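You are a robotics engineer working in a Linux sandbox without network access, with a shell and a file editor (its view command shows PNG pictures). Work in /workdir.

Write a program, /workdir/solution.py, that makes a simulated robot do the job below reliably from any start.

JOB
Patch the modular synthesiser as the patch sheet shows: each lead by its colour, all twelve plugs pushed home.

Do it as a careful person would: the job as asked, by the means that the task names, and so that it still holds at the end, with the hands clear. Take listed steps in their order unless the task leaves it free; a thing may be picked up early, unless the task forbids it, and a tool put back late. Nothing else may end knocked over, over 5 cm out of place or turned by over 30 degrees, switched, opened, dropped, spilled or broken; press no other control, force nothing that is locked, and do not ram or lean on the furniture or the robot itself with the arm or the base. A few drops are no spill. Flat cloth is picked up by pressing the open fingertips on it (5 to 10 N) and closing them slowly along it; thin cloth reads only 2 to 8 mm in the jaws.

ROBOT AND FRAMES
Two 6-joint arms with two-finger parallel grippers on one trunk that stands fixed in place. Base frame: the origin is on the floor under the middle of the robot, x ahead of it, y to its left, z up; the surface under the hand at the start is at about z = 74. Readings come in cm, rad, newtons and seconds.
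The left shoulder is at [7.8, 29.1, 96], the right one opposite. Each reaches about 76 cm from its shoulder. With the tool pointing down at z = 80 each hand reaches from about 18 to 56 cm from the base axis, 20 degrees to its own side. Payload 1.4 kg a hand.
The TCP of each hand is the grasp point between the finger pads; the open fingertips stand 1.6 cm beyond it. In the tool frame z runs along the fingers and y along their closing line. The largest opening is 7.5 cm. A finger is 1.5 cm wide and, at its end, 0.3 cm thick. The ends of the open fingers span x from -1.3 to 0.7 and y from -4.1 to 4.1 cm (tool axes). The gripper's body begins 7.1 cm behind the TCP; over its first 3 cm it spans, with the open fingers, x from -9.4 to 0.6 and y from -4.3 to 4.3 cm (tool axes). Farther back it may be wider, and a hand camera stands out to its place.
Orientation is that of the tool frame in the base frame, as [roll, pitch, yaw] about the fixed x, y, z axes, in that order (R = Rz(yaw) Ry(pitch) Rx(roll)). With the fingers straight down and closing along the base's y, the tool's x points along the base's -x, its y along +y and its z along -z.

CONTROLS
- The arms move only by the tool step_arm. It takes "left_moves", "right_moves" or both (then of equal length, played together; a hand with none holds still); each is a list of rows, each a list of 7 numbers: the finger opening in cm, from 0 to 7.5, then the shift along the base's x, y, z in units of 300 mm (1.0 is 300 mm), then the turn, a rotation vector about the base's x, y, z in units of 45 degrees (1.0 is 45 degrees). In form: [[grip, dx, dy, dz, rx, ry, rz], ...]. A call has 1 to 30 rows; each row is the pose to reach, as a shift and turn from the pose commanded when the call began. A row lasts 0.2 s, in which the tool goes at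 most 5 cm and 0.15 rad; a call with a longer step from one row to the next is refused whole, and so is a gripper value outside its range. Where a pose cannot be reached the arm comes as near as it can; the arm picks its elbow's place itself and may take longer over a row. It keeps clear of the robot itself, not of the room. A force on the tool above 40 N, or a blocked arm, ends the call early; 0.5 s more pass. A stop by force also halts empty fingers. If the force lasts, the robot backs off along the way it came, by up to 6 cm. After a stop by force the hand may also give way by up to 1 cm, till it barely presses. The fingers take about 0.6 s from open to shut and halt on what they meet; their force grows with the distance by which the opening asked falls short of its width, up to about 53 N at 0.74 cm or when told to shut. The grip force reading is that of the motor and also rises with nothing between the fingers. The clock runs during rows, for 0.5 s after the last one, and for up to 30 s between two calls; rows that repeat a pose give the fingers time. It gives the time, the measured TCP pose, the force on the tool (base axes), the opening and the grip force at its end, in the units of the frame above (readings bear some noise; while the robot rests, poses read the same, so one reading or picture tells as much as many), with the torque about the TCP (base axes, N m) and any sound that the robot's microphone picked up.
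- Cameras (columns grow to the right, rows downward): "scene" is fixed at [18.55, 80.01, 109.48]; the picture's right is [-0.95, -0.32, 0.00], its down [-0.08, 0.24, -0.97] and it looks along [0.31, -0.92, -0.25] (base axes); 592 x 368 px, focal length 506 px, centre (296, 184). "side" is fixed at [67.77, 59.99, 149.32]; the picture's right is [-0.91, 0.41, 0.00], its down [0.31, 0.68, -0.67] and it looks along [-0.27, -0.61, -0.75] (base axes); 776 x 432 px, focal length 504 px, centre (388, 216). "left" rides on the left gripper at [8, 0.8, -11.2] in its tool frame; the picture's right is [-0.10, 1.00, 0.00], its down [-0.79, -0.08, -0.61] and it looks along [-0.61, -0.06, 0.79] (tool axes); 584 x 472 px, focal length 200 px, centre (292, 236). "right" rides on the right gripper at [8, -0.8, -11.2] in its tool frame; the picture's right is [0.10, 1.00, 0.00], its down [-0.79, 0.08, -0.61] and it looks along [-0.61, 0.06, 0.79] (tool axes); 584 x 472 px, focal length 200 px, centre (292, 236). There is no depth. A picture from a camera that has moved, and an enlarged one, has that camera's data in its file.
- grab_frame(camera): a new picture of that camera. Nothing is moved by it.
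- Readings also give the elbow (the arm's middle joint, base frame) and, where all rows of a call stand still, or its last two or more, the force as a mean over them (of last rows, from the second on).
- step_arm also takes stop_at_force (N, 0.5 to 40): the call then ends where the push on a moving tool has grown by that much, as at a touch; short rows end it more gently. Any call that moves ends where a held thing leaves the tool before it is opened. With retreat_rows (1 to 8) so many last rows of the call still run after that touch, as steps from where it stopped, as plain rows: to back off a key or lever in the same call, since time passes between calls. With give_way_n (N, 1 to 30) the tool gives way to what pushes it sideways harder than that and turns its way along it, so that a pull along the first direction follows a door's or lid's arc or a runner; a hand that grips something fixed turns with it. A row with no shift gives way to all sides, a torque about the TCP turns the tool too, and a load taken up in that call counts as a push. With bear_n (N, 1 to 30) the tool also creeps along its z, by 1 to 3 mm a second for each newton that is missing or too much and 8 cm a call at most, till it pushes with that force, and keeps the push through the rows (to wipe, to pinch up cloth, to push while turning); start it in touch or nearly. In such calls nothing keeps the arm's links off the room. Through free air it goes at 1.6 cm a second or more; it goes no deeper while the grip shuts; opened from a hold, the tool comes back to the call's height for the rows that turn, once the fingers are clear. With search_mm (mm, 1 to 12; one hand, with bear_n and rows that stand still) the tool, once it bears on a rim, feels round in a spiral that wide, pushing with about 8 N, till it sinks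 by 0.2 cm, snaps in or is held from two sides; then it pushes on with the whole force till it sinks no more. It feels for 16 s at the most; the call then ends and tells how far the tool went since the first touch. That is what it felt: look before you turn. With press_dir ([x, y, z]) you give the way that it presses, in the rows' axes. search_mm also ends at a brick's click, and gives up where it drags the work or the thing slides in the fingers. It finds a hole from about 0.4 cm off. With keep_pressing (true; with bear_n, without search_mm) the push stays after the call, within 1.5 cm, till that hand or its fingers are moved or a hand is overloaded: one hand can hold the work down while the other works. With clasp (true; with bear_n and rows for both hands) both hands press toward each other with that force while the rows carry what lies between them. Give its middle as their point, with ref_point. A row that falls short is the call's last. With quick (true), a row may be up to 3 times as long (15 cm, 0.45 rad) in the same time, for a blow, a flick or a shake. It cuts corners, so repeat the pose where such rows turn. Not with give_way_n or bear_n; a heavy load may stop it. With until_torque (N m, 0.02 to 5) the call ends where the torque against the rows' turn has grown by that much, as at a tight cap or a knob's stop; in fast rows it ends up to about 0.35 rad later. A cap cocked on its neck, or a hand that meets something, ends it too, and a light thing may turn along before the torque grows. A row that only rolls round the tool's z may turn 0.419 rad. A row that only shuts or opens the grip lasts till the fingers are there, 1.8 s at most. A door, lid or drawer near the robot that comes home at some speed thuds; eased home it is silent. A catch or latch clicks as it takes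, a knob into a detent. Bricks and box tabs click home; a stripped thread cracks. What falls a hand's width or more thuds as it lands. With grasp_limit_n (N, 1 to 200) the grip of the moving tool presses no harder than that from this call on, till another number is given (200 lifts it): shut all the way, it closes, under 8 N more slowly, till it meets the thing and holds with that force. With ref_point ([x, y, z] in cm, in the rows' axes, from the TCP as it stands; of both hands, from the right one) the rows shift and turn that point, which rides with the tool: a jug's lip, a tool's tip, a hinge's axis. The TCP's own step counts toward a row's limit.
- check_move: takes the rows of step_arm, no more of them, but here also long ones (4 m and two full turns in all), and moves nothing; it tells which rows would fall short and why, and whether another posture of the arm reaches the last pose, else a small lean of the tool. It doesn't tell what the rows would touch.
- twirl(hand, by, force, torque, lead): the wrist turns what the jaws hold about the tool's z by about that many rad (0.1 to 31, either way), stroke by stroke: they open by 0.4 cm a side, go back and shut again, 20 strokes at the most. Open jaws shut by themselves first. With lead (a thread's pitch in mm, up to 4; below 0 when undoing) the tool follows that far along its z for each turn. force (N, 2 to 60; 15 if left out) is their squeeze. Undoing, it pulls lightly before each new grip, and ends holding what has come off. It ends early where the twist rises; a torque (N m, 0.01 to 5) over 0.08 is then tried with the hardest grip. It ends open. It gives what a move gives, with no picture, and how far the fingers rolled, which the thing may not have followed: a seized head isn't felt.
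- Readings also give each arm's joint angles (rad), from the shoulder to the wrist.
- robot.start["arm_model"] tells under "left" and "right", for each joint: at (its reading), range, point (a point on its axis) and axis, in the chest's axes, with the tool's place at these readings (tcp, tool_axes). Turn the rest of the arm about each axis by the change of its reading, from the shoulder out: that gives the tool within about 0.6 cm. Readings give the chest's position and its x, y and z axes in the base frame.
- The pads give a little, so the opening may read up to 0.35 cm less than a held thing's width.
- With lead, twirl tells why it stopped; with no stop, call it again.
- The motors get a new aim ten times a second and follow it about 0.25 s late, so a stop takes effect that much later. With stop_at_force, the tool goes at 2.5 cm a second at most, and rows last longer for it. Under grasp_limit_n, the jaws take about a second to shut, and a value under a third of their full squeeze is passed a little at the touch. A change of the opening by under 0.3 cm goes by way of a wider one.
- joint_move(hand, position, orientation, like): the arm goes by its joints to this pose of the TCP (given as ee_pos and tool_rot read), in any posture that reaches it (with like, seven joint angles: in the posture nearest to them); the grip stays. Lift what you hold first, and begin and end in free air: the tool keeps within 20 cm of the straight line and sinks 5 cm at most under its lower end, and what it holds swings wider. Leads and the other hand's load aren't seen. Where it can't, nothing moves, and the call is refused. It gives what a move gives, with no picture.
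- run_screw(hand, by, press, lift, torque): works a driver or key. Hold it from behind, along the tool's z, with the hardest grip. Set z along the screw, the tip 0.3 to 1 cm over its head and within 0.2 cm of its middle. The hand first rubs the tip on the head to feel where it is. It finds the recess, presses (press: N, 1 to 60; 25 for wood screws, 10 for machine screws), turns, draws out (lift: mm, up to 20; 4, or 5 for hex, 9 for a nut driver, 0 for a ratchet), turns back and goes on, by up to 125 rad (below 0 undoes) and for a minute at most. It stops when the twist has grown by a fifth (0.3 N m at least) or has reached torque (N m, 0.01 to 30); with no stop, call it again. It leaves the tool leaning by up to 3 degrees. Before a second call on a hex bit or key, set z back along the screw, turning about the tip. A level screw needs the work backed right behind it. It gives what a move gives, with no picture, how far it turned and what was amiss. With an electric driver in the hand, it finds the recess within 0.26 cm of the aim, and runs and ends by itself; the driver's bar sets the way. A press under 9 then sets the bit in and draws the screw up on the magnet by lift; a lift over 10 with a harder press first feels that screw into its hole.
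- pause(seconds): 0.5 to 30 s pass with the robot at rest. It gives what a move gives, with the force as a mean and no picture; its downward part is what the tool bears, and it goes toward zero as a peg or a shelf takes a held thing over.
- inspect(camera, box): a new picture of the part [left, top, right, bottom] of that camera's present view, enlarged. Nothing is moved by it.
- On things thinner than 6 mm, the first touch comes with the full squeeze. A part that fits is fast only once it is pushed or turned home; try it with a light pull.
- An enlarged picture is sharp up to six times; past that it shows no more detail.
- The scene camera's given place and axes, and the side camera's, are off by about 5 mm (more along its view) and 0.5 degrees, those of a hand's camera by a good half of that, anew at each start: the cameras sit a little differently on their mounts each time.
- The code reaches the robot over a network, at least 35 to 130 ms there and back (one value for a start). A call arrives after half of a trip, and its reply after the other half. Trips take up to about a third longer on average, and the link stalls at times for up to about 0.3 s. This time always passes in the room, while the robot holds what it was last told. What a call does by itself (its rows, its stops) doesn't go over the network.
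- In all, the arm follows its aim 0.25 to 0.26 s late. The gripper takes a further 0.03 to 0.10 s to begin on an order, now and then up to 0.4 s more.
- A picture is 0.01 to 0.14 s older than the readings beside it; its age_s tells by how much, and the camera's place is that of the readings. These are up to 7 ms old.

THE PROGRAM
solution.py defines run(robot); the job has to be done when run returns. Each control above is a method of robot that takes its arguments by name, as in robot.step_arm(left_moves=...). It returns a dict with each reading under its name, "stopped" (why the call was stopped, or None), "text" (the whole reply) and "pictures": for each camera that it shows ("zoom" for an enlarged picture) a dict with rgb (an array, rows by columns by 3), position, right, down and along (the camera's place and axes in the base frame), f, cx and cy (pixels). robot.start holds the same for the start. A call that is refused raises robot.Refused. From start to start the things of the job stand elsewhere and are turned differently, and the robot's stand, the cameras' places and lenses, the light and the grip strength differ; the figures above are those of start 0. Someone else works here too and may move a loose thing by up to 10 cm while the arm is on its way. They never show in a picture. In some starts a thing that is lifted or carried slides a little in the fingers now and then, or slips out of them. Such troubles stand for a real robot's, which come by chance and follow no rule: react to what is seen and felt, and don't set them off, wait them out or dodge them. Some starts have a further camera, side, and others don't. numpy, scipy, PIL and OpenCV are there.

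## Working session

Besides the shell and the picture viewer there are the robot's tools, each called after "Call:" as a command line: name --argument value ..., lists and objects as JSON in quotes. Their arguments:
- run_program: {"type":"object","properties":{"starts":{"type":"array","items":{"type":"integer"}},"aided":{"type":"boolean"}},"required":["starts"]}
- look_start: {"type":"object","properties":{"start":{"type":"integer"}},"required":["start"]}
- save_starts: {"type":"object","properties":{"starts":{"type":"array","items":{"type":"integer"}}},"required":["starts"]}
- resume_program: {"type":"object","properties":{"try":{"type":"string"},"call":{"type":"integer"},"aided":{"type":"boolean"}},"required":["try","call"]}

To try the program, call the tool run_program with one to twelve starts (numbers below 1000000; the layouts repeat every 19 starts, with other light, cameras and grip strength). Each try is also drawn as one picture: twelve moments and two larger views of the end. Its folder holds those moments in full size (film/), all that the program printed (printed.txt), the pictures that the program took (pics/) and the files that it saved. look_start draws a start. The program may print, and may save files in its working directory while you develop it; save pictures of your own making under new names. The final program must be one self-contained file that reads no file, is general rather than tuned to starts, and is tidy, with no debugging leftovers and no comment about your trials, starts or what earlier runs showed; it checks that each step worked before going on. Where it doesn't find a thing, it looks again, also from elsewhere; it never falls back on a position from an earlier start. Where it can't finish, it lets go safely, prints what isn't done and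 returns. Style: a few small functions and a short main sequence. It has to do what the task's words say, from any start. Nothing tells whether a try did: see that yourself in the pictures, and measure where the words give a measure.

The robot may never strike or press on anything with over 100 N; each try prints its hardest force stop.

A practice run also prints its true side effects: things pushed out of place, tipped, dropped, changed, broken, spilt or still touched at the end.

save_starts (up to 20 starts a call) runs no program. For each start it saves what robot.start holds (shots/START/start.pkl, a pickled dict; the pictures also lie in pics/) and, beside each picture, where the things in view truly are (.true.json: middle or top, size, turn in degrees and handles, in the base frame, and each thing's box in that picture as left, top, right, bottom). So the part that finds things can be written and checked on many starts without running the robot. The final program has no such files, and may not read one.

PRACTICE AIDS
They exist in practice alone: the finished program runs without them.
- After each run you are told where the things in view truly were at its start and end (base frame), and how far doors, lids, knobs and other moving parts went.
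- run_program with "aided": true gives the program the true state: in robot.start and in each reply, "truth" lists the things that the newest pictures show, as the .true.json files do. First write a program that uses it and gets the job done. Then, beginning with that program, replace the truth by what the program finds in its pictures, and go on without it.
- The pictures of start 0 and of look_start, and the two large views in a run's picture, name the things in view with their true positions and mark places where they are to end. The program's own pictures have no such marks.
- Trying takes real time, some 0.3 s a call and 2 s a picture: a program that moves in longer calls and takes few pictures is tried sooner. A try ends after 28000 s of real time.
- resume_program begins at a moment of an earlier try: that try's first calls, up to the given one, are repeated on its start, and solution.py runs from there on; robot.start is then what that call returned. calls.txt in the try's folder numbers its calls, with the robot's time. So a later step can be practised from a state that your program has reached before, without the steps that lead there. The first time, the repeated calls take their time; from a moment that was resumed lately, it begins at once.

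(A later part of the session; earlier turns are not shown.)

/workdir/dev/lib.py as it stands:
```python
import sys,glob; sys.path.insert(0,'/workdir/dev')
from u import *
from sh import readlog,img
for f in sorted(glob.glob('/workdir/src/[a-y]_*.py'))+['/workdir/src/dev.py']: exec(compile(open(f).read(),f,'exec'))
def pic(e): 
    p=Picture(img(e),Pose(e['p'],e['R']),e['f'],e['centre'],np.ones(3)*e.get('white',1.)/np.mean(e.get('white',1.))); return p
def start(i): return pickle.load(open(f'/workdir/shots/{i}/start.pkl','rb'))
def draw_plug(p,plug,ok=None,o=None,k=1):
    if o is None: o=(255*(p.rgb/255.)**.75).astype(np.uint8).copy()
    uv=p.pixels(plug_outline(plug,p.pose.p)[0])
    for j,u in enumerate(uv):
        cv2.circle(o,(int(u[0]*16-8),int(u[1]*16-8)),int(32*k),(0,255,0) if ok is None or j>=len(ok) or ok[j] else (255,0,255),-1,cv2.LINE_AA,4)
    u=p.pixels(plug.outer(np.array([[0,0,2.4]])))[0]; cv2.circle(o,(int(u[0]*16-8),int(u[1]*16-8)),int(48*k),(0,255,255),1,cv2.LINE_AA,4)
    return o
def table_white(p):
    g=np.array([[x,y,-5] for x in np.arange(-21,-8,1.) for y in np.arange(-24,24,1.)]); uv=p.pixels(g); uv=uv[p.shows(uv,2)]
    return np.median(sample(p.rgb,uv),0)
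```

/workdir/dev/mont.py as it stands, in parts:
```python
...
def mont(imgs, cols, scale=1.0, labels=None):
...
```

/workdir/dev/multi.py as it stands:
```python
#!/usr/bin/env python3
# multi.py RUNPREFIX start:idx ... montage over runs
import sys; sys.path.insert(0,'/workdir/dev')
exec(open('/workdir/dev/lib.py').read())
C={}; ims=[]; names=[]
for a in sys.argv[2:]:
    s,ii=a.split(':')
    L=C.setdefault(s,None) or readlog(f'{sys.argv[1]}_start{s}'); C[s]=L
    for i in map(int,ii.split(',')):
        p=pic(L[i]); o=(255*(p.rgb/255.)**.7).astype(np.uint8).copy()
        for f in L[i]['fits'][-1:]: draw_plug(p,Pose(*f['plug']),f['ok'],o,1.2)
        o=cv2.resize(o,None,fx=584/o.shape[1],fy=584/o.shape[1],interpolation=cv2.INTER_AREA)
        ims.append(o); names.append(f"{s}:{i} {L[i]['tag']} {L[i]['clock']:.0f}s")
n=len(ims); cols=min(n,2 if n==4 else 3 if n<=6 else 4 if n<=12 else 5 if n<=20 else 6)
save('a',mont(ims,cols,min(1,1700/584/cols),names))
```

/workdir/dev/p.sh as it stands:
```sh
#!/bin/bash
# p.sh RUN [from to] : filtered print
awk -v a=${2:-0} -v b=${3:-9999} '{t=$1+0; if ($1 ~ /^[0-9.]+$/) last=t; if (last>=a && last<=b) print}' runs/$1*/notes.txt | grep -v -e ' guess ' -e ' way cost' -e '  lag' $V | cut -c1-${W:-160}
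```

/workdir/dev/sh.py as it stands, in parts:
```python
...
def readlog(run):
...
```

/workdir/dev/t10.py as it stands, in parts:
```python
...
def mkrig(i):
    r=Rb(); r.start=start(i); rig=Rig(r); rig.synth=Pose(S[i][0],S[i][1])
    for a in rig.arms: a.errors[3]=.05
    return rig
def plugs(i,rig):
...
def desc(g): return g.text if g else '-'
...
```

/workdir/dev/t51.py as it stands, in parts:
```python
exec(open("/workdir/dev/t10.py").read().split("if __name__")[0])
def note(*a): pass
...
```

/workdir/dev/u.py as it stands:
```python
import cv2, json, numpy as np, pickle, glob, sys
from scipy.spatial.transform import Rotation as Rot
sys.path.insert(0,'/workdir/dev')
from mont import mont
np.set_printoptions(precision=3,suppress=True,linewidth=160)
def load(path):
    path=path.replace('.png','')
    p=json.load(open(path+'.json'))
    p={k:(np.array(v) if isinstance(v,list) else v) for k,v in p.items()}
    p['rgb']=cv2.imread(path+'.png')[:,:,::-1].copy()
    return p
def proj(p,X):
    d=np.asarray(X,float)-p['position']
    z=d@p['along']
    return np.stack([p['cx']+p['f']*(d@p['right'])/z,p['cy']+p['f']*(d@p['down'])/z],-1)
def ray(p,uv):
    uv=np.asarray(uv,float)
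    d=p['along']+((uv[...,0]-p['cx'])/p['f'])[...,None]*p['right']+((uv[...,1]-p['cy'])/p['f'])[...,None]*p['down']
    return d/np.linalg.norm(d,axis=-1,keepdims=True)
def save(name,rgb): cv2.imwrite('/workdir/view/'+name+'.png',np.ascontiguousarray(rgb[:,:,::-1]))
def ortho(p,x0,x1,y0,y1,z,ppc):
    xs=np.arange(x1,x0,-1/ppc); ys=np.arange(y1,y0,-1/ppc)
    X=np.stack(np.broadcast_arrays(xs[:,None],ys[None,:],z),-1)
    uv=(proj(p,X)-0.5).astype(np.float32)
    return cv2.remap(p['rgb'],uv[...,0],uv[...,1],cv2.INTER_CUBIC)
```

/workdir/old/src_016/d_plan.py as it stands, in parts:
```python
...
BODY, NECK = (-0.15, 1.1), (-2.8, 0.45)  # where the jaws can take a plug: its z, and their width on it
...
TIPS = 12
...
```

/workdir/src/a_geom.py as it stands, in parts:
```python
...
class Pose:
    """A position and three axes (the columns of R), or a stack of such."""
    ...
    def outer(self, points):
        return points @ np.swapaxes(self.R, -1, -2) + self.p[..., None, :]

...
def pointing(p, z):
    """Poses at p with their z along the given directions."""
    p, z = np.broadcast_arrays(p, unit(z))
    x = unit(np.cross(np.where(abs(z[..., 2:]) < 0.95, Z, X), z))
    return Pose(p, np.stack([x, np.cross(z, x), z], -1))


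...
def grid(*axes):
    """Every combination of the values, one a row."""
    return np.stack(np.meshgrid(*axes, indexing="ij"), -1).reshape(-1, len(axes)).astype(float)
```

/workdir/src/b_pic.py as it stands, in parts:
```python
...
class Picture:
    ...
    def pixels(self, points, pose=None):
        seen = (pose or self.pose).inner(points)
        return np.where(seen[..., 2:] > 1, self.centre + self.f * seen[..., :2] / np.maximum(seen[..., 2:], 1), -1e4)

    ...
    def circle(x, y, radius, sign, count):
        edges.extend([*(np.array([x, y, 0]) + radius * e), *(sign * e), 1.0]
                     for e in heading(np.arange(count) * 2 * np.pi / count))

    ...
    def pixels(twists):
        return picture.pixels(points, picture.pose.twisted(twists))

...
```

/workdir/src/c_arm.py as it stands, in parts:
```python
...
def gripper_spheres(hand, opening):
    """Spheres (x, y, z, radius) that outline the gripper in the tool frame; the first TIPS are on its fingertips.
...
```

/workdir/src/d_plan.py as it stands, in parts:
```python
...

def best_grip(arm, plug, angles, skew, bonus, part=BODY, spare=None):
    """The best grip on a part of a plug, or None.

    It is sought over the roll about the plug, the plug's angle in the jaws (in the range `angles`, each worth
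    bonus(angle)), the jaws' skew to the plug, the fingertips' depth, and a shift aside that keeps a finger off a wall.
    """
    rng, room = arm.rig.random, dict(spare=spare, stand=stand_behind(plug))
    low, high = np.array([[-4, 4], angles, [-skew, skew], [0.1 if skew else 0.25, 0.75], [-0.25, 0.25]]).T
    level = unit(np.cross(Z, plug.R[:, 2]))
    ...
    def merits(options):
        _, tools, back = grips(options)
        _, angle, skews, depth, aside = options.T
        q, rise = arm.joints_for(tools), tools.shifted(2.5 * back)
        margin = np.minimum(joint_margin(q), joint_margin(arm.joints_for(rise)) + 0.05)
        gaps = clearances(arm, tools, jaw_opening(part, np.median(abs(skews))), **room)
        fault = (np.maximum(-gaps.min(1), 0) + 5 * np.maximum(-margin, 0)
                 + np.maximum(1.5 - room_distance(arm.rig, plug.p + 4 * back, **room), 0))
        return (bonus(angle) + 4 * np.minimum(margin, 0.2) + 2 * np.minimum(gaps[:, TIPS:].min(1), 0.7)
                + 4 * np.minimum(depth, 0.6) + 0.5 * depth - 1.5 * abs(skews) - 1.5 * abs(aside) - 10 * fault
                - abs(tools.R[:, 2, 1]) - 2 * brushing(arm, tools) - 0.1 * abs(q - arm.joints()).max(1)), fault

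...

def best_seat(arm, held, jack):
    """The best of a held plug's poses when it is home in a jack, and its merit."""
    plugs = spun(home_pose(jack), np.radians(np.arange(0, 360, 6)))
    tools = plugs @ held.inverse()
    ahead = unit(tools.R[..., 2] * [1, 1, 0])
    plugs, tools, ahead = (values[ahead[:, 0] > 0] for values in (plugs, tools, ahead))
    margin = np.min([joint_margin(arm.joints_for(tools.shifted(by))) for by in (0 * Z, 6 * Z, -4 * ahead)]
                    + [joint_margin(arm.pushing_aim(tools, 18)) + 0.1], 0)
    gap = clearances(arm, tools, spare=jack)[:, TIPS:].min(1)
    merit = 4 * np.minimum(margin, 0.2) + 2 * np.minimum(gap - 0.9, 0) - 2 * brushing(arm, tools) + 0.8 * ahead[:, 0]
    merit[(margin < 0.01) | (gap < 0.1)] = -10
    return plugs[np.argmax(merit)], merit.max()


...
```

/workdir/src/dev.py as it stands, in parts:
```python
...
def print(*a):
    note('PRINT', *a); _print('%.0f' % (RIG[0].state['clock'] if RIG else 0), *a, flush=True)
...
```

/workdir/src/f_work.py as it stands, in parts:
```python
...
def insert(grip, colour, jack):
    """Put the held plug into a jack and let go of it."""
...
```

View /workdir/view/a.png

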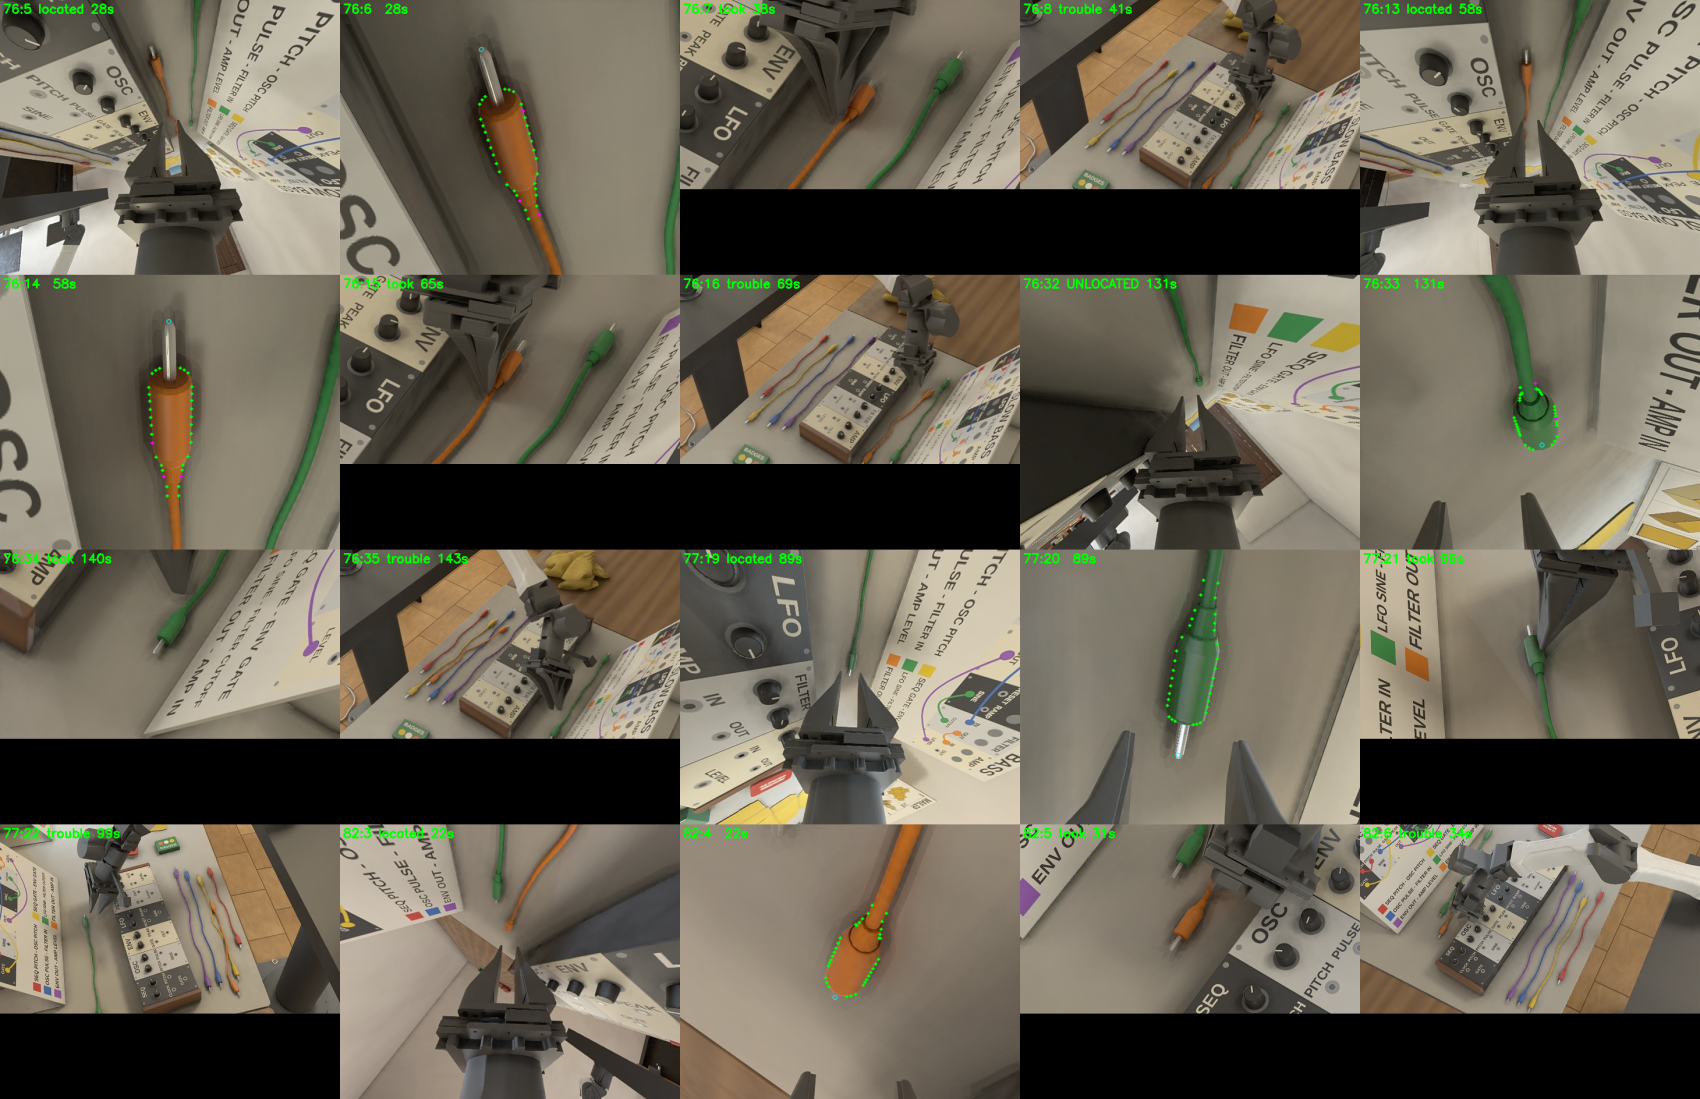

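```bash
cd /workdir && V="-e short -e way -e place -e lag" bash dev/p.sh 017_start76 108 250 | grep -v "panel\|pic [0-9]\| fit \|starts\|settle\|rest" | cut -c1-150 | sed -e 's/  */ /g' | head -70
```

```text
 113.0 ===== fetch orange 0
 113.0 survey left [-16. 0. 26.] ['9.6', '9.6'] [-18.73 -0.94 27.64]
 118.1 lying {'orange': 56, 'red': 85, 'yellow': 100, 'blue': 98, 'green': 0, 'purple': 99}
 118.1 best orange 4.3 29.8 [-12.34 7.18 -4.44] [ 0.11 0.99 -0. ]
 118.1 found orange [-12.35 7.17 -4.4 ] [ 0.11 0.99 -0. ]
 118.1 best orange 5.7 29.7 [-17.02 -18.63 -4.37] [-0.08 -1. -0. ]
 118.1 found orange [-17.02 -18.63 -4.37] [-0.08 -1. -0. ]
 118.1 ===== fetch green 0
 118.1 survey left [-16. 0. 26.] ['10.4', '9.5'] [-16.26 1.84 28.13]
 122.2 lying {'orange': 62, 'red': 87, 'yellow': 100, 'blue': 98, 'green': 0, 'purple': 100}
 122.2 best green 5.9 27.5 [ 16.7 -14.7 -5.05] [-0. -1. -0.]
 122.2 found green [ 16.06 -14.38 -4.4 ] [-0. -1. -0.] | err [0.2 0.28 0. ] tilt 90/90
 122.2 best green 1.9 10.3 [-13.65 -32.72 -4.38] [-0.08 1. -0. ]
 122.2 best green 3.0 8.2 [-12.7 -37.19 -4.4 ] [-1. 0.07 0. ]
 122.2 best green 3.2 11.0 [-13.2 -32.15 -4.4 ] [-0.95 -0.3 -0. ]
 122.2 choice -0.5 NECK l phi-39 tilt37 skew4 e0.25 aside-0.08 gap0.22 fault0.00 m0.1 None [ 16.06 -14.38 -4.4 ]
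 122.2 choice -0.6 r phi131 tilt-27 skew-6 e0.18 aside0.01 gap0.37 fault0.00 m1.2 None [ 16.06 -14.38 -4.4 ]
 122.2 choice -1.4 NECK r phi131 tilt-26 skew-11 e0.29 aside0.09 gap0.11 fault0.00 m0.4 None [ 16.06 -14.38 -4.4 ]
 122.2 closeview [5. 0. 0. 0.] [1. 1.] [1.57 1.57]
 131.3 UNLOCATED
 131.3 best green 1.9 16.6 [ 16.12 -15.33 -4.32] [ 0.02 1. -0. ]
 131.3 best green 5.9 29.1 [ 16.1 -15.27 -4.27] [-0.02 -1. 0.02]
 131.3 close green [ 16.1 -15.27 -4.27] [-0.02 -1. 0.02] | err [ 0.25 -0.61 0.13] tilt 89/90
 139.6 width 0.01 [-0.33 -0.12 -0.07]
 143.3 PRINT green: the jaws didn't close on the plug alone
 143.3 ===== fetch green 0
 143.3 survey left [-18.58 -6.77 25.02] ['9.8', '10.4'] [-19.11 -8.61 28.08]
 148.3 lying {'orange': 36, 'red': 56, 'yellow': 91, 'blue': 99, 'green': 0, 'purple': 102}
 148.3 best green 3.5 23.7 [ 16.43 -14.48 -4.84] [ 0.21 -0.96 -0.2 ]
 148.3 found green [ 15.95 -14.4 -4.4 ] [ 0.21 -0.96 -0.2 ] | err [0.1 0.26 0. ] tilt 79/90
 148.3 best green 0.0 6.0 [-11.56 -35.94 -3.37] [-0.34 -0.68 -0.65]
 148.3 best green 5.1 15.1 [-13.93 -31.68 -2.9 ] [-0.07 0.86 -0.51]
 148.3 best green 5.8 12.7 [-13.35 -32.11 -4.38] [-0.97 -0.25 -0. ]
 148.3 best green 1.8 6.0 [ -7.71 -36.2 -4.4 ] [ 0.96 0.29 -0. ]
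 148.3 best green 0.0 2.0 [-10.39 -37.01 -4.4 ] [-0.99 -0.14 -0. ]
 148.3 best green 3.7 8.4 [-11.82 -33.08 -2.46] [ 0. -0.62 -0.78]
 148.3 choice 0.4 NECK r phi126 tilt-39 skew5 e0.60 aside-0.02 gap0.15 fault0.00 m1.7 None [ 15.95 -14.4 -4.4 ]
 148.3 choice -1.3 r phi117 tilt-4 skew-51 e0.49 aside0.11 gap0.00 fault0.00 m1.1 None [ 15.95 -14.4 -4.4 ]
 148.3 choice -3.7 NECK l phi-27 tilt27 skew0 e0.61 aside0.01 gap0.05 fault0.00 m2.1 None [ 15.95 -14.4 -4.4 ]
 148.3 survey right [-14. -7.2 24. ] ['11.3'] [-14.71 -6.82 23.14]
 165.4 closeview [5. 0. 0. 0.] [1. 1.] [1.4 1.4]
 172.3 UNLOCATED
 172.3 best green 2.9 18.8 [ 16.52 -13.18 -5.1 ] [-0.02 -1. -0.06]
 172.3 close green [ 16.44 -14.5 -4.4 ] [-0.02 -1. -0.06] | err [0.58 0.16 0. ] tilt 87/90
 172.3 choice 1.1 NECK r phi137 tilt-32 skew-3 e0.52 aside0.17 gap0.05 fault0.02 m0.8 None [ 16.44 -14.5 -4.4 ]
 172.3 choice -0.0 r phi139 tilt-33 skew0 e0.13 aside0.07 gap0.33 fault0.00 m1.3 None [ 16.44 -14.5 -4.4 ]
 172.3 choice -0.1 NECK l phi-38 tilt34 skew-5 e0.53 aside0.01 gap0.28 fault0.00 m1.9 None [ 16.44 -14.5 -4.4 ]
 172.3 closeview [ 5. 0. 0. -1.5] [1. 1.] [1.37 2.23]
 175.7 UNLOCATED
 175.7 best green 1.0 16.2 [ 16.43 -12.77 -4.85] [-0.03 -1. -0. ]
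 175.7 best green 2.8 15.4 [ 16.41 -12.99 -4.77] [-0.01 -1. -0.01]
 175.7 PRINT green: the green plug isn't where it was seen
 186.5 ===== fetch green 0
 186.5 survey left [-18.75 4.37 26.74] ['9.9', '9.3'] [-14.74 7.14 28.71]
 192.9 lying {'orange': 70, 'red': 81, 'yellow': 99, 'blue': 96, 'green': 0, 'purple': 99}
 192.9 best green 4.9 27.2 [ 16.11 -14.39 -4.45] [ 0.01 -1. -0. ]
 192.9 found green [ 16.06 -14.35 -4.4 ] [ 0.01 -1. -0. ] | err [0.21 0.3 0. ] tilt 90/90
 192.9 choice 0.4 NECK l phi-35 tilt34 skew0 e0.34 aside0.06 gap0.26 fault0.00 m1.2 None [ 16.06 -14.35 -4.4 ]
 192.9 choice -1.1 r phi141 tilt-29 skew-5 e0.31 aside-0.01 gap0.06 fault0.10 m0.1 None [ 16.06 -14.35 -4.4 ]
 192.9 choice -2.9 NECK r phi137 tilt-38 skew0 e0.43 aside0.15 gap-0.03 fault0.11 m-0.2 None [ 16.06 -14.35 -4.4 ]
 192.9 closeview [5. 0. 0. 1.5] [1. 1.] [1.02 2.01]
 201.6 UNLOCATED
 201.6 best green 5.7 18.6 [ 16.29 -14.12 -4.41] [ 0.02 -1. -0.07]
 201.6 close green [ 16.29 -14.08 -4.4 ] [ 0.02 -1. -0.07] | err [ 0.43 0.58 -0. ] tilt 86/90
 209.5 width 0.0 [ 0.11 -0.42 0.44]
 214.3 PRINT green: the jaws didn't close on the plug alone
 214.3 ===== fetch green 0
 214.3 survey left [-12.05 7.24 25.34] ['9.3', '8.6'] [-14.91 8.77 22.91]
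 222.1 lying {'orange': 67, 'red': 82, 'yellow': 99, 'blue': 100, 'green': 0, 'purple': 103}
 222.1 best green 3.9 22.6 [ 16.09 -14.43 -4.48] [ 0.02 -1. -0. ]
```

```bash
cd /workdir && python3 dev/multi.py 017 76:29,30,31,37 76:38,39,40,41 76:42,43,44,57 76:58,54,55,56
```

```text
(no output)
```

View /workdir/view/a.png

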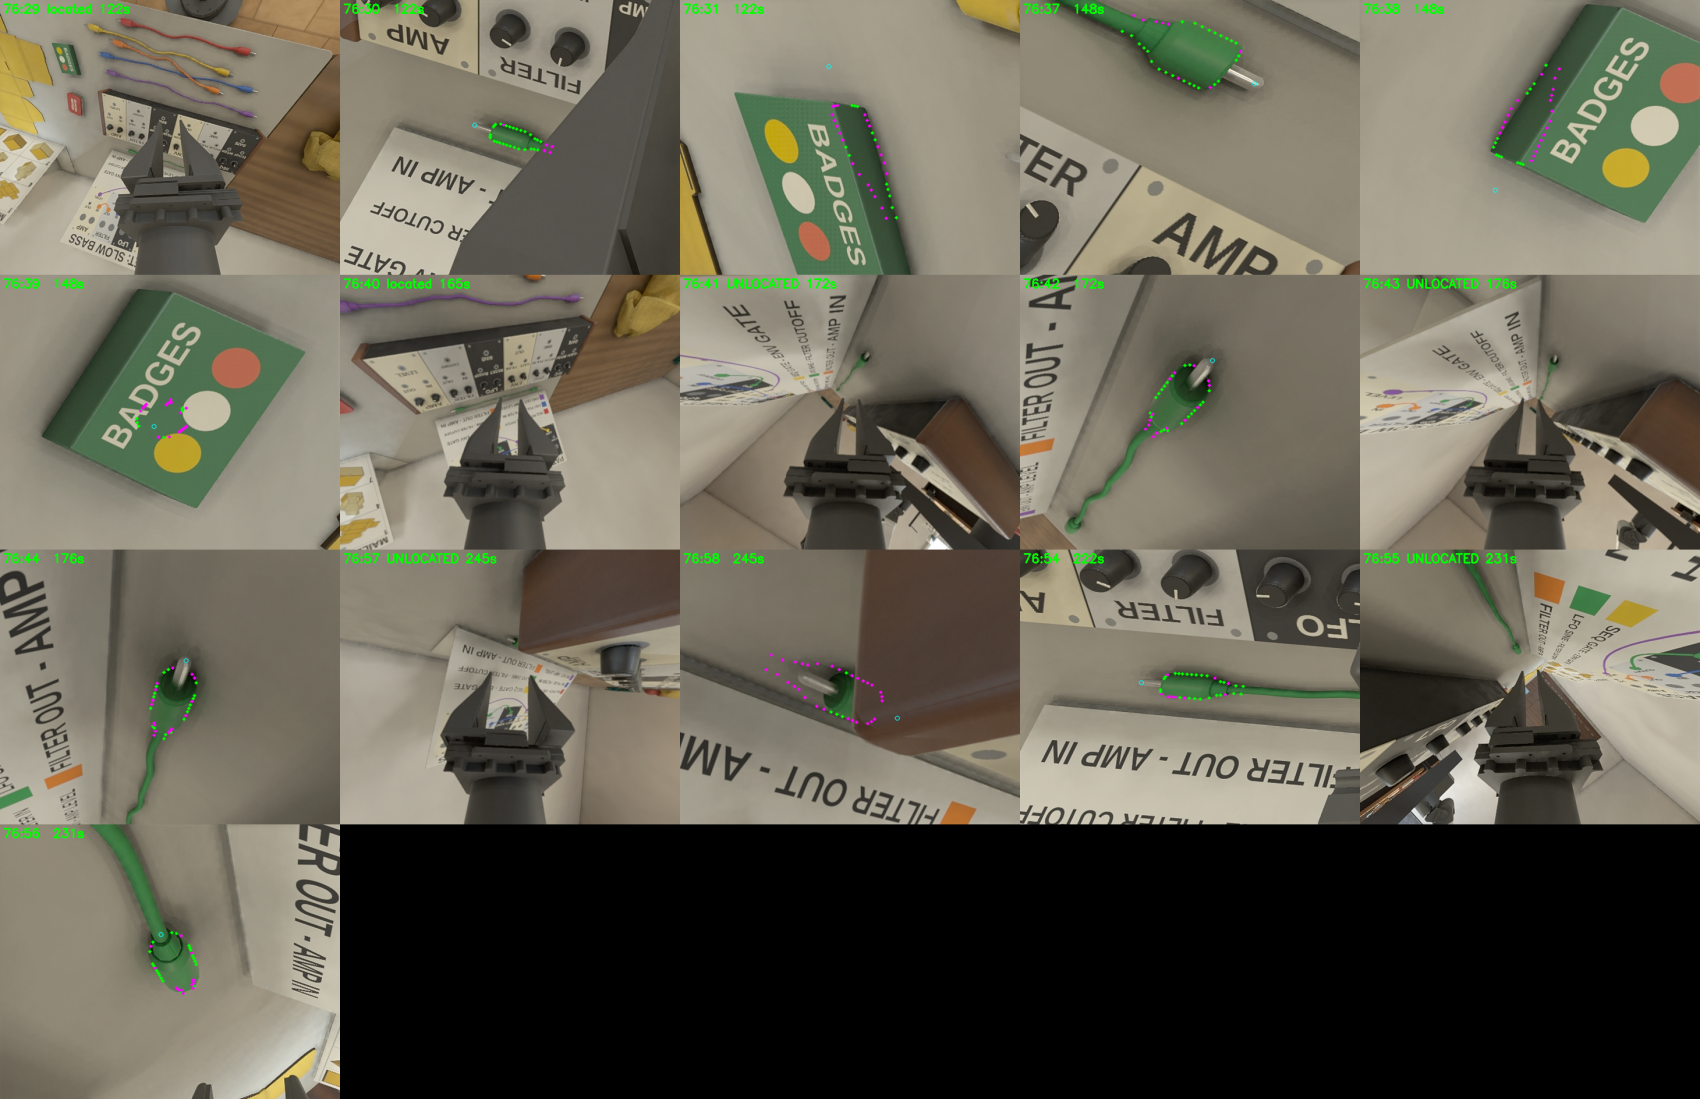

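```bash
cd /workdir && cat dev/t51.py; cat dev/lib.py | head -30; cat > dev/t63.py <<'EOF'
# best strict grips on rear leads: body / neck / cable
exec(open('/workdir/dev/t10.py').read().split("if __name__")[0])
def note(*a): pass
src=open('/workdir/src/d_plan.py').read()
f=src[src.index('def best_grip'):src.index('def best_seat')]
f=f.replace("- abs(tools.R[:, 2, 1])","- abs(tools.R[:, 2, 1]) - 10*np.maximum(abs(tools.R[:, 2, 1])-.3,0) - 6*np.maximum(.6-gaps[:, TIPS:].min(1),0)").replace("- 1.5 * abs(skews)","- 1.0 * abs(skews)")
exec(f)
for i in map(int,sys.argv[1:]):
    rig=mkrig(i)
    for c,P in plugs(i,rig).items():
        if c not in('orange','green'): continue
        b=lambda a:-20.*(abs(a)<.4)
        G=[best_grip(a,p,(-2.6,2.6),.9,b) for a in rig.arms for p in P]
        N=[best_grip(a,p,(-2.6,2.6),1.15,b,NECK) for a in rig.arms for p in P]
        C=[best_grip(a,pointing(P[0].p+s*(P[1].p-P[0].p),P[0].R[:,2]),(-2.6,2.6),1.15,b,(0,.45)) for a in rig.arms for s in(.3,.5,.7)]
        print(i,c,*['(%.1f %.0f)'%tuple(p.p[:2]) for p in P])
        for t,g in zip('BNC',(G,N,C)):
            g=max([x for x in g if x],key=lambda g:g.merit,default=None)
            print('     ',t,desc(g),'y%.0f'%g.plug.p[1] if g else '',flush=True)
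EOF
(python3 dev/t63.py 0 1 3 4 5 6 8 9 > /tmp/a1.txt &  python3 dev/t63.py 10 11 12 14 15 17 18 > /tmp/a2.txt; wait); cat /tmp/a1.txt /tmp/a2.txt | sed -e 's/ fault0.00//' -e 's/NECK //' -e 's/aside[-0-9.]* //' | paste - - - - | sed 's/\t */ | /g' | cut -c1-220
```

```text
exec(open("/workdir/dev/t10.py").read().split("if __name__")[0])
def note(*a): pass
for i in map(int,sys.argv[1:]) if len(sys.argv)>1 else range(19):
    rig=mkrig(i); P=plugs(i,rig)
    for c in('orange','green'):
        G=sorted([g for a in rig.arms for p in P[c] for g in carrying_grips(a,p)],key=lambda g:-g.merit)
        import re
        _print(i,c[0],' | '.join(re.sub(r'fault0.00 |aside\S+ ','',g.text)+' [%.0f %.0f]'%tuple(g.plug.p[:2]) for g in G[:2]),len(G))
import sys,glob; sys.path.insert(0,'/workdir/dev')
from u import *
from sh import readlog,img
for f in sorted(glob.glob('/workdir/src/[a-y]_*.py'))+['/workdir/src/dev.py']: exec(compile(open(f).read(),f,'exec'))
def pic(e): 
    p=Picture(img(e),Pose(e['p'],e['R']),e['f'],e['centre'],np.ones(3)*e.get('white',1.)/np.mean(e.get('white',1.))); return p
def start(i): return pickle.load(open(f'/workdir/shots/{i}/start.pkl','rb'))
def draw_plug(p,plug,ok=None,o=None,k=1):
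    if o is None: o=(255*(p.rgb/255.)**.75).astype(np.uint8).copy()
    uv=p.pixels(plug_outline(plug,p.pose.p)[0])
    for j,u in enumerate(uv):
        cv2.circle(o,(int(u[0]*16-8),int(u[1]*16-8)),int(32*k),(0,255,0) if ok is None or j>=len(ok) or ok[j] else (255,0,255),-1,cv2.LINE_AA,4)
    u=p.pixels(plug.outer(np.array([[0,0,2.4]])))[0]; cv2.circle(o,(int(u[0]*16-8),int(u[1]*16-8)),int(48*k),(0,255,255),1,cv2.LINE_AA,4)
    return o
def table_white(p):
    g=np.array([[x,y,-5] for x in np.arange(-21,-8,1.) for y in np.arange(-24,24,1.)]); uv=p.pixels(g); uv=uv[p.shows(uv,2)]
    return np.median(sample(p.rgb,uv),0)
0 0 green (16.2 -14) (16.6 14) | 0 10 green (19.6 -5) (20.1 23) |  | Traceback (most recent call last):
  File "/workdir/dev/t63.py", line 19, in <module>
    print('     ',t,desc(g),'y%.0f'%g.plug.p[1] if g else '',flush=True)
    ~~~~~^^^^^^^^^^^^^^^^^^^^^^^^^^^^^^^^^^^^^^^^^^^^^^^^^^^^^^^^^^^^^^^
TypeError: print() got an unexpected keyword argument 'flush'
Traceback (most recent call last):
  File "/workdir/dev/t63.py", line 19, in <module>
    print('     ',t,desc(g),'y%.0f'%g.plug.p[1] if g else '',flush=True)
    ~~~~~^^^^^^^^^^^^^^^^^^^^^^^^^^^^^^^^^^^^^^^^^^^^^^^^^^^^^^^^^^^^^^^
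TypeError: print() got an unexpected keyword argument 'flush'
```

```bash
cd /workdir && sed -i 's/,flush=True)/)/; s/ print(/ _print(/' dev/t63.py && (python3 dev/t63.py 0 1 3 4 5 6 8 9 > /tmp/a1.txt &  python3 dev/t63.py 10 11 12 14 15 17 18 > /tmp/a2.txt; wait); cat /tmp/a1.txt /tmp/a2.txt | sed -e 's/ fault0.00//' -e 's/NECK //' -e 's/aside[-0-9.]* //' | paste - - - - | sed 's/\t */ | /g' | cut -c1-220
```

```text
0 green (16.2 -14) (16.6 14) | B l phi130 tilt5 skew40 e0.48 gap0.81 m3.3 y14 | N l phi137 tilt13 skew19 e0.41 gap0.74 m3.3 y14 | C l phi-50 tilt18 skew-17 e0.32 gap0.73 m2.4 y6
0 orange (11.1 8) (11.5 -18) | B -  | N -  | C - 
1 green (17.6 19) (15.5 -10) | B l phi139 tilt0 skew37 e0.60 gap1.02 m4.0 y19 | N l phi137 tilt4 skew34 e0.53 gap1.15 fault0.01 m3.7 y19 | C l phi132 tilt13 skew28 e0.36 gap0.86 m2.9 y10
1 orange (14.3 8) (12.0 -18) | B l phi-97 tilt-30 skew7 e0.20 gap0.42 m-1.7 y8 | N l phi132 tilt30 skew-10 e0.23 gap0.35 m-2.8 y8 | C - 
3 green (15.5 -21) (16.4 8) | B r phi128 tilt0 skew-36 e0.60 gap1.43 m4.1 y-21 | N r phi130 tilt0 skew-36 e0.60 gap0.87 m4.1 y-21 | C r phi131 tilt0 skew-27 e0.59 gap1.36 m4.2 y-12
3 orange (11.9 -13) (13.0 13) | B l phi126 tilt11 skew3 e0.43 gap0.70 m3.4 y13 | N r phi127 tilt7 skew-60 e0.49 gap0.52 m1.9 y-13 | C r phi129 tilt-7 skew0 e0.51 gap0.74 m3.8 y-5
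4 green (15.7 7) (15.8 -22) | B l phi140 tilt1 skew17 e0.58 gap0.89 m4.2 y7 | N l phi139 tilt2 skew16 e0.57 gap0.82 m3.9 y7 | C r phi-48 tilt0 skew39 e0.59 gap0.98 m4.0 y-13
4 orange (11.3 -13) (12.6 13) | B l phi128 tilt5 skew4 e0.52 gap0.89 m4.0 y13 | N l phi143 tilt-11 skew65 e0.45 gap0.62 m2.5 y13 | C r phi126 tilt-17 skew11 e0.46 gap0.33 m0.7 y-5
5 green (9.5 3) (16.3 -24) | B r phi125 tilt-4 skew-48 e0.49 gap0.95 m3.3 y-24 | N r phi126 tilt-4 skew-46 e0.51 gap0.85 m3.4 y-24 | C r phi-51 tilt2 skew64 e0.59 gap0.64 m3.4 y-16
5 orange (11.6 -9) (15.0 17) | B l phi141 tilt-3 skew37 e0.56 gap0.87 m3.8 y17 | N l phi135 tilt0 skew36 e0.60 gap0.96 fault0.01 m4.0 y17 | C l phi96 tilt-10 skew-65 e0.13 gap0.69 fault0.01 m0.9 y9
6 green (17.2 9) (21.5 -20) | B r phi-62 tilt21 skew-28 e0.21 gap0.74 fault0.02 m1.3 y-20 | N r phi132 tilt-2 skew-65 e0.52 gap0.71 m3.2 y-20 | C r phi-43 tilt-5 skew44 e0.48 gap0.83 m3.2 y-6
6 orange (15.4 -13) (13.7 14) | B r phi124 tilt-8 skew-23 e0.44 gap1.16 m3.4 y-13 | N r phi130 tilt-15 skew-7 e0.40 gap0.82 m3.4 y-13 | C r phi122 tilt-14 skew-12 e0.42 gap0.81 m3.3 y-5
8 green (19.1 -8) (19.3 20) | B r phi137 tilt-7 skew-28 e0.44 gap0.71 m3.4 y-8 | N r phi130 tilt-14 skew-22 e0.38 gap1.25 m3.0 y-8 | C r phi136 tilt-8 skew-31 e0.46 gap0.77 fault0.01 m3.3 y0
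8 orange (15.1 11) (18.4 -15) | B r phi133 tilt0 skew-51 e0.56 gap0.90 m3.7 y-15 | N r phi134 tilt-4 skew-40 e0.53 gap1.07 fault0.02 m3.4 y-15 | C r phi-39 tilt0 skew38 e0.60 gap0.80 fault0.02 m3.7 y-7
9 green (14.4 4) (13.1 -24) | B r phi127 tilt-2 skew-48 e0.48 gap0.67 m3.0 y-24 | N r phi-82 tilt13 skew-59 e0.10 gap0.60 m0.4 y-24 | C r phi-28 tilt10 skew58 e0.37 gap0.61 m2.0 y-16
9 orange (11.2 -12) (12.7 14) | B -  | N -  | C - 
10 green (19.6 -5) (20.1 23) | B r phi132 tilt-19 skew-28 e0.25 gap0.57 fault0.03 m0.1 y-5 | N l phi115 tilt10 skew65 e0.12 gap0.98 fault0.03 m0.3 y23 | C l phi-54 tilt14 skew-49 e0.25 gap0.80 m1.8 y14
10 orange (13.7 -13) (11.4 13) | B r phi140 tilt9 skew-42 e0.59 gap0.47 fault0.06 m1.2 y-13 | N r phi124 tilt-17 skew-5 e0.19 gap0.70 m2.1 y-13 | C r phi123 tilt-19 skew-8 e0.10 gap0.23 m-2.3 y-5
11 green (16.8 -6) (13.7 22) | B r phi130 tilt-10 skew-29 e0.40 gap1.12 m3.1 y-6 | N r phi128 tilt-16 skew-19 e0.35 gap0.96 m2.8 y-6 | C r phi136 tilt-10 skew-25 e0.40 gap0.65 m2.8 y2
11 orange (14.1 -8) (11.1 18) | B r phi106 tilt-16 skew-17 e0.31 gap0.72 m2.8 y-8 | N r phi-76 tilt7 skew-65 e0.29 gap0.66 m1.8 y-8 | C r phi108 tilt-19 skew-5 e0.44 gap0.70 fault0.02 m3.0 y-0
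12 green (18.7 -7) (18.5 21) | B l phi141 tilt0 skew51 e0.58 gap0.87 m3.8 y21 | N l phi139 tilt1 skew55 e0.56 gap0.88 m3.6 y21 | C l phi-48 tilt14 skew-36 e0.34 gap0.77 fault0.01 m2.6 y13
12 orange (14.8 0) (15.1 26) | B l phi139 tilt0 skew34 e0.59 gap1.08 m4.1 y26 | N l phi142 tilt-1 skew36 e0.58 gap0.76 m4.0 y26 | C l phi-50 tilt0 skew-65 e0.59 gap0.74 m3.6 y18
14 green (17.2 -8) (16.3 20) | B l phi139 tilt0 skew46 e0.59 gap0.76 m3.9 y20 | N l phi142 tilt-2 skew48 e0.58 gap0.91 m3.6 y20 | C r phi128 tilt-22 skew-20 e0.23 gap0.73 m1.0 y0
14 orange (12.4 -6) (12.3 20) | B r phi124 tilt-19 skew6 e0.24 gap0.41 m-0.5 y-6 | N -  | C l phi-34 tilt-9 skew-38 e0.29 gap0.02 m-3.5 y12
15 green (17.1 13) (14.9 -15) | B l phi137 tilt5 skew41 e0.47 gap0.73 m3.2 y13 | N l phi133 tilt16 skew25 e0.30 gap0.69 m2.6 y13 | C r phi89 tilt30 skew0 e0.10 gap0.58 m-1.6 y-7
15 orange (11.3 -14) (14.0 12) | B l phi148 tilt-8 skew38 e0.31 gap0.53 m1.3 y12 | N l phi130 tilt11 skew22 e0.39 gap0.12 m-1.4 y12 | C - 
17 green (18.0 -13) (17.3 15) | B r phi122 tilt-11 skew-34 e0.35 gap1.27 m2.8 y-13 | N r phi130 tilt-14 skew-21 e0.34 gap1.28 m3.0 y-13 | C r phi138 tilt-4 skew-32 e0.50 gap0.79 m3.5 y-4
17 orange (14.3 -19) (15.1 8) | B r phi-78 tilt17 skew0 e0.37 gap1.61 m3.3 y-19 | N r phi126 tilt0 skew-45 e0.61 gap0.87 fault0.01 m3.9 y-19 | C r phi127 tilt-9 skew-15 e0.48 gap0.84 m3.7 y-11
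18 green (12.2 24) (16.0 -4) | B l phi140 tilt0 skew31 e0.60 gap0.97 m4.1 y24 | N l phi139 tilt0 skew23 e0.60 gap0.77 m4.3 y24 | C l phi146 tilt-13 skew46 e0.49 gap0.72 m3.2 y16
18 orange (10.6 6) (15.9 -20) | B r phi119 tilt-18 skew-30 e0.17 gap0.84 m1.6 y-20 | N r phi128 tilt-24 skew-16 e0.21 gap0.62 m0.7 y-20 | C r phi-44 tilt-1 skew54 e0.56 gap-0.02 m-1.7 y-12
```

```bash
cd /workdir && cat > dev/t64.py <<'EOF'
# overlay gripper spheres on 'took' pictures: t64.py RUN start:idx...
import sys; sys.path.insert(0,'/workdir/dev')
exec(open('/workdir/dev/lib.py').read())
ims=[];names=[];C={}
for a in sys.argv[2:]:
    s,ii=a.split(':'); L=C.setdefault(s,None) or readlog(f'{sys.argv[1]}_start{s}'); C[s]=L
    for i in map(int,ii.split(',')):
        e=L[i]; p=pic(e); o=(255*(p.rgb/255.)**.6).astype(np.uint8).copy(); T=Pose(*e['tool'])
        P=T.outer(gripper_spheres(e['hand'],0)[:,:3])
        for u in p.pixels(P): cv2.circle(o,(int(u[0]),int(u[1])),2,(0,255,255),-1)
        for u in p.pixels(grid([8.1],np.arange(-22,23),[0])): cv2.circle(o,(int(u[0]),int(u[1])),2,(255,0,255),-1)
        ims.append(cv2.resize(o,(776,432))); names.append(f'{s}:{i}')
save('a',mont(ims,2,1,names))
EOF
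python3 dev/t64.py 017 76:7,15,34 82:13; V="-e way -e place" bash dev/p.sh 017_start76 27 38 | grep -v "panel\|pic [0-9]\| fit \|starts" | cut -c1-170 | sed -e 's/  */ /g'; V="-e way -e place" bash dev/p.sh 017_start76 57 66 | grep -v "panel\|pic [0-9]\| fit \|starts" | cut -c1-170 | sed -e 's/  */ /g'
```

```text
 27.1 rest [ 1.32 33.81 -57.78 42.77 -7.87 1.47]
 28.1 short [ 0.81 25.65 -33.41 28.67 -7.28 0.5 ] slack [ 5.54 12.38 10.1 6. 8.33 8.18]
 28.1 best orange 5.5 29.8 [10.81 7.69 -4.37] [-0.02 1. 0. ]
 28.1 close orange [10.81 7.69 -4.37] [-0.02 1. 0. ]
 30.6 rest [ 1.68 11.18 32.81 39.82 -1.71 0.93]
 31.3 short [ 0.99 8.72 -16.26 37.88 0.41 0.22] slack [ 5.39 12.98 10.7 5.4 8.27 8.14]
 31.3 settle 0 [-0.76 0.18 -0.24] [0.41 1.68 0.02]
 32.4 rest [ 0.43 -11.14 38.7 -7.21 -0.48 1. ]
 33.2 short [ 0.4 -12.96 42.78 -9.49 -0.46 0.96] slack [ 5.33 13.58 11.3 4.8 8.34 8. ]
 33.2 settle 1 [-0.54 0.13 -0.56] [ 0.23 1.11 -0.03]
 34.2 rest [ 0.41 -5.37 21.17 3.33 -0.97 2.02]
 35.0 short [ 0.33 -5.73 19.76 6.29 -0.44 0.95] slack [ 5.28 14.18 11.9 4.2 8.41 7.86]
 35.0 settle 2 [-0.51 0.12 -0.35] [ 0.23 1.11 -0.04]
 36.8 settle P [-1.7 0.16 -2.64] [0.96 4.77 0.32]
 37.6 STOP stopped in row 1 (left hand): the force on the tool passed its limit at 40 N (the readings are from after the stop); the commanded pose is now the m
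 37.6 width 0.0 [-0.32 -0.18 0.51]
 57.5 short [ -0.94 19.35 -28.61 17.45 1.98 -9.84] slack [ 5.74 12.98 11.37 3.77 9.56 7.75]
 57.5 best orange 5.8 30.4 [11.35 7.72 -4.42] [-0.04 1. -0. ]
 57.5 close orange [11.34 7.73 -4.4 ] [-0.04 1. -0. ]
 59.6 short [ 2.67 8.01 -2.85 5.39 -3.22 0.08] slack [ 6.14 13.58 11.8 3.17 10.04 7.76]
 59.6 settle 0 [-0.2 0.16 -0.4 ] [-0.01 0.62 0.07]
 60.6 short [ 0.77 -1.13 11.16 -1.87 4.3 -5.95] slack [ 6.26 13.41 12.4 2.89 9.44 7.16]
 60.6 settle 1 [-0.2 0.17 -0.31] [0.25 0.55 0.43]
 61.6 rest [ 0. 0.65 -13.57 37.56 -2.45 -0.56]
 62.5 short [ 0. 0.65 -13.57 37.56 -2.45 -0.56] slack [ 6.26 13.51 11.8 2.4 9.07 7.24]
 62.5 settle 2 [-0.59 0.1 0.11] [ 0.21 1.41 -0.03]
 64.1 settle P [-1.45 0.15 -1.79] [ 0.94 3.18 -0.14]
 65.1 width 0.02 [-0.51 0.12 -0.2 ]
```

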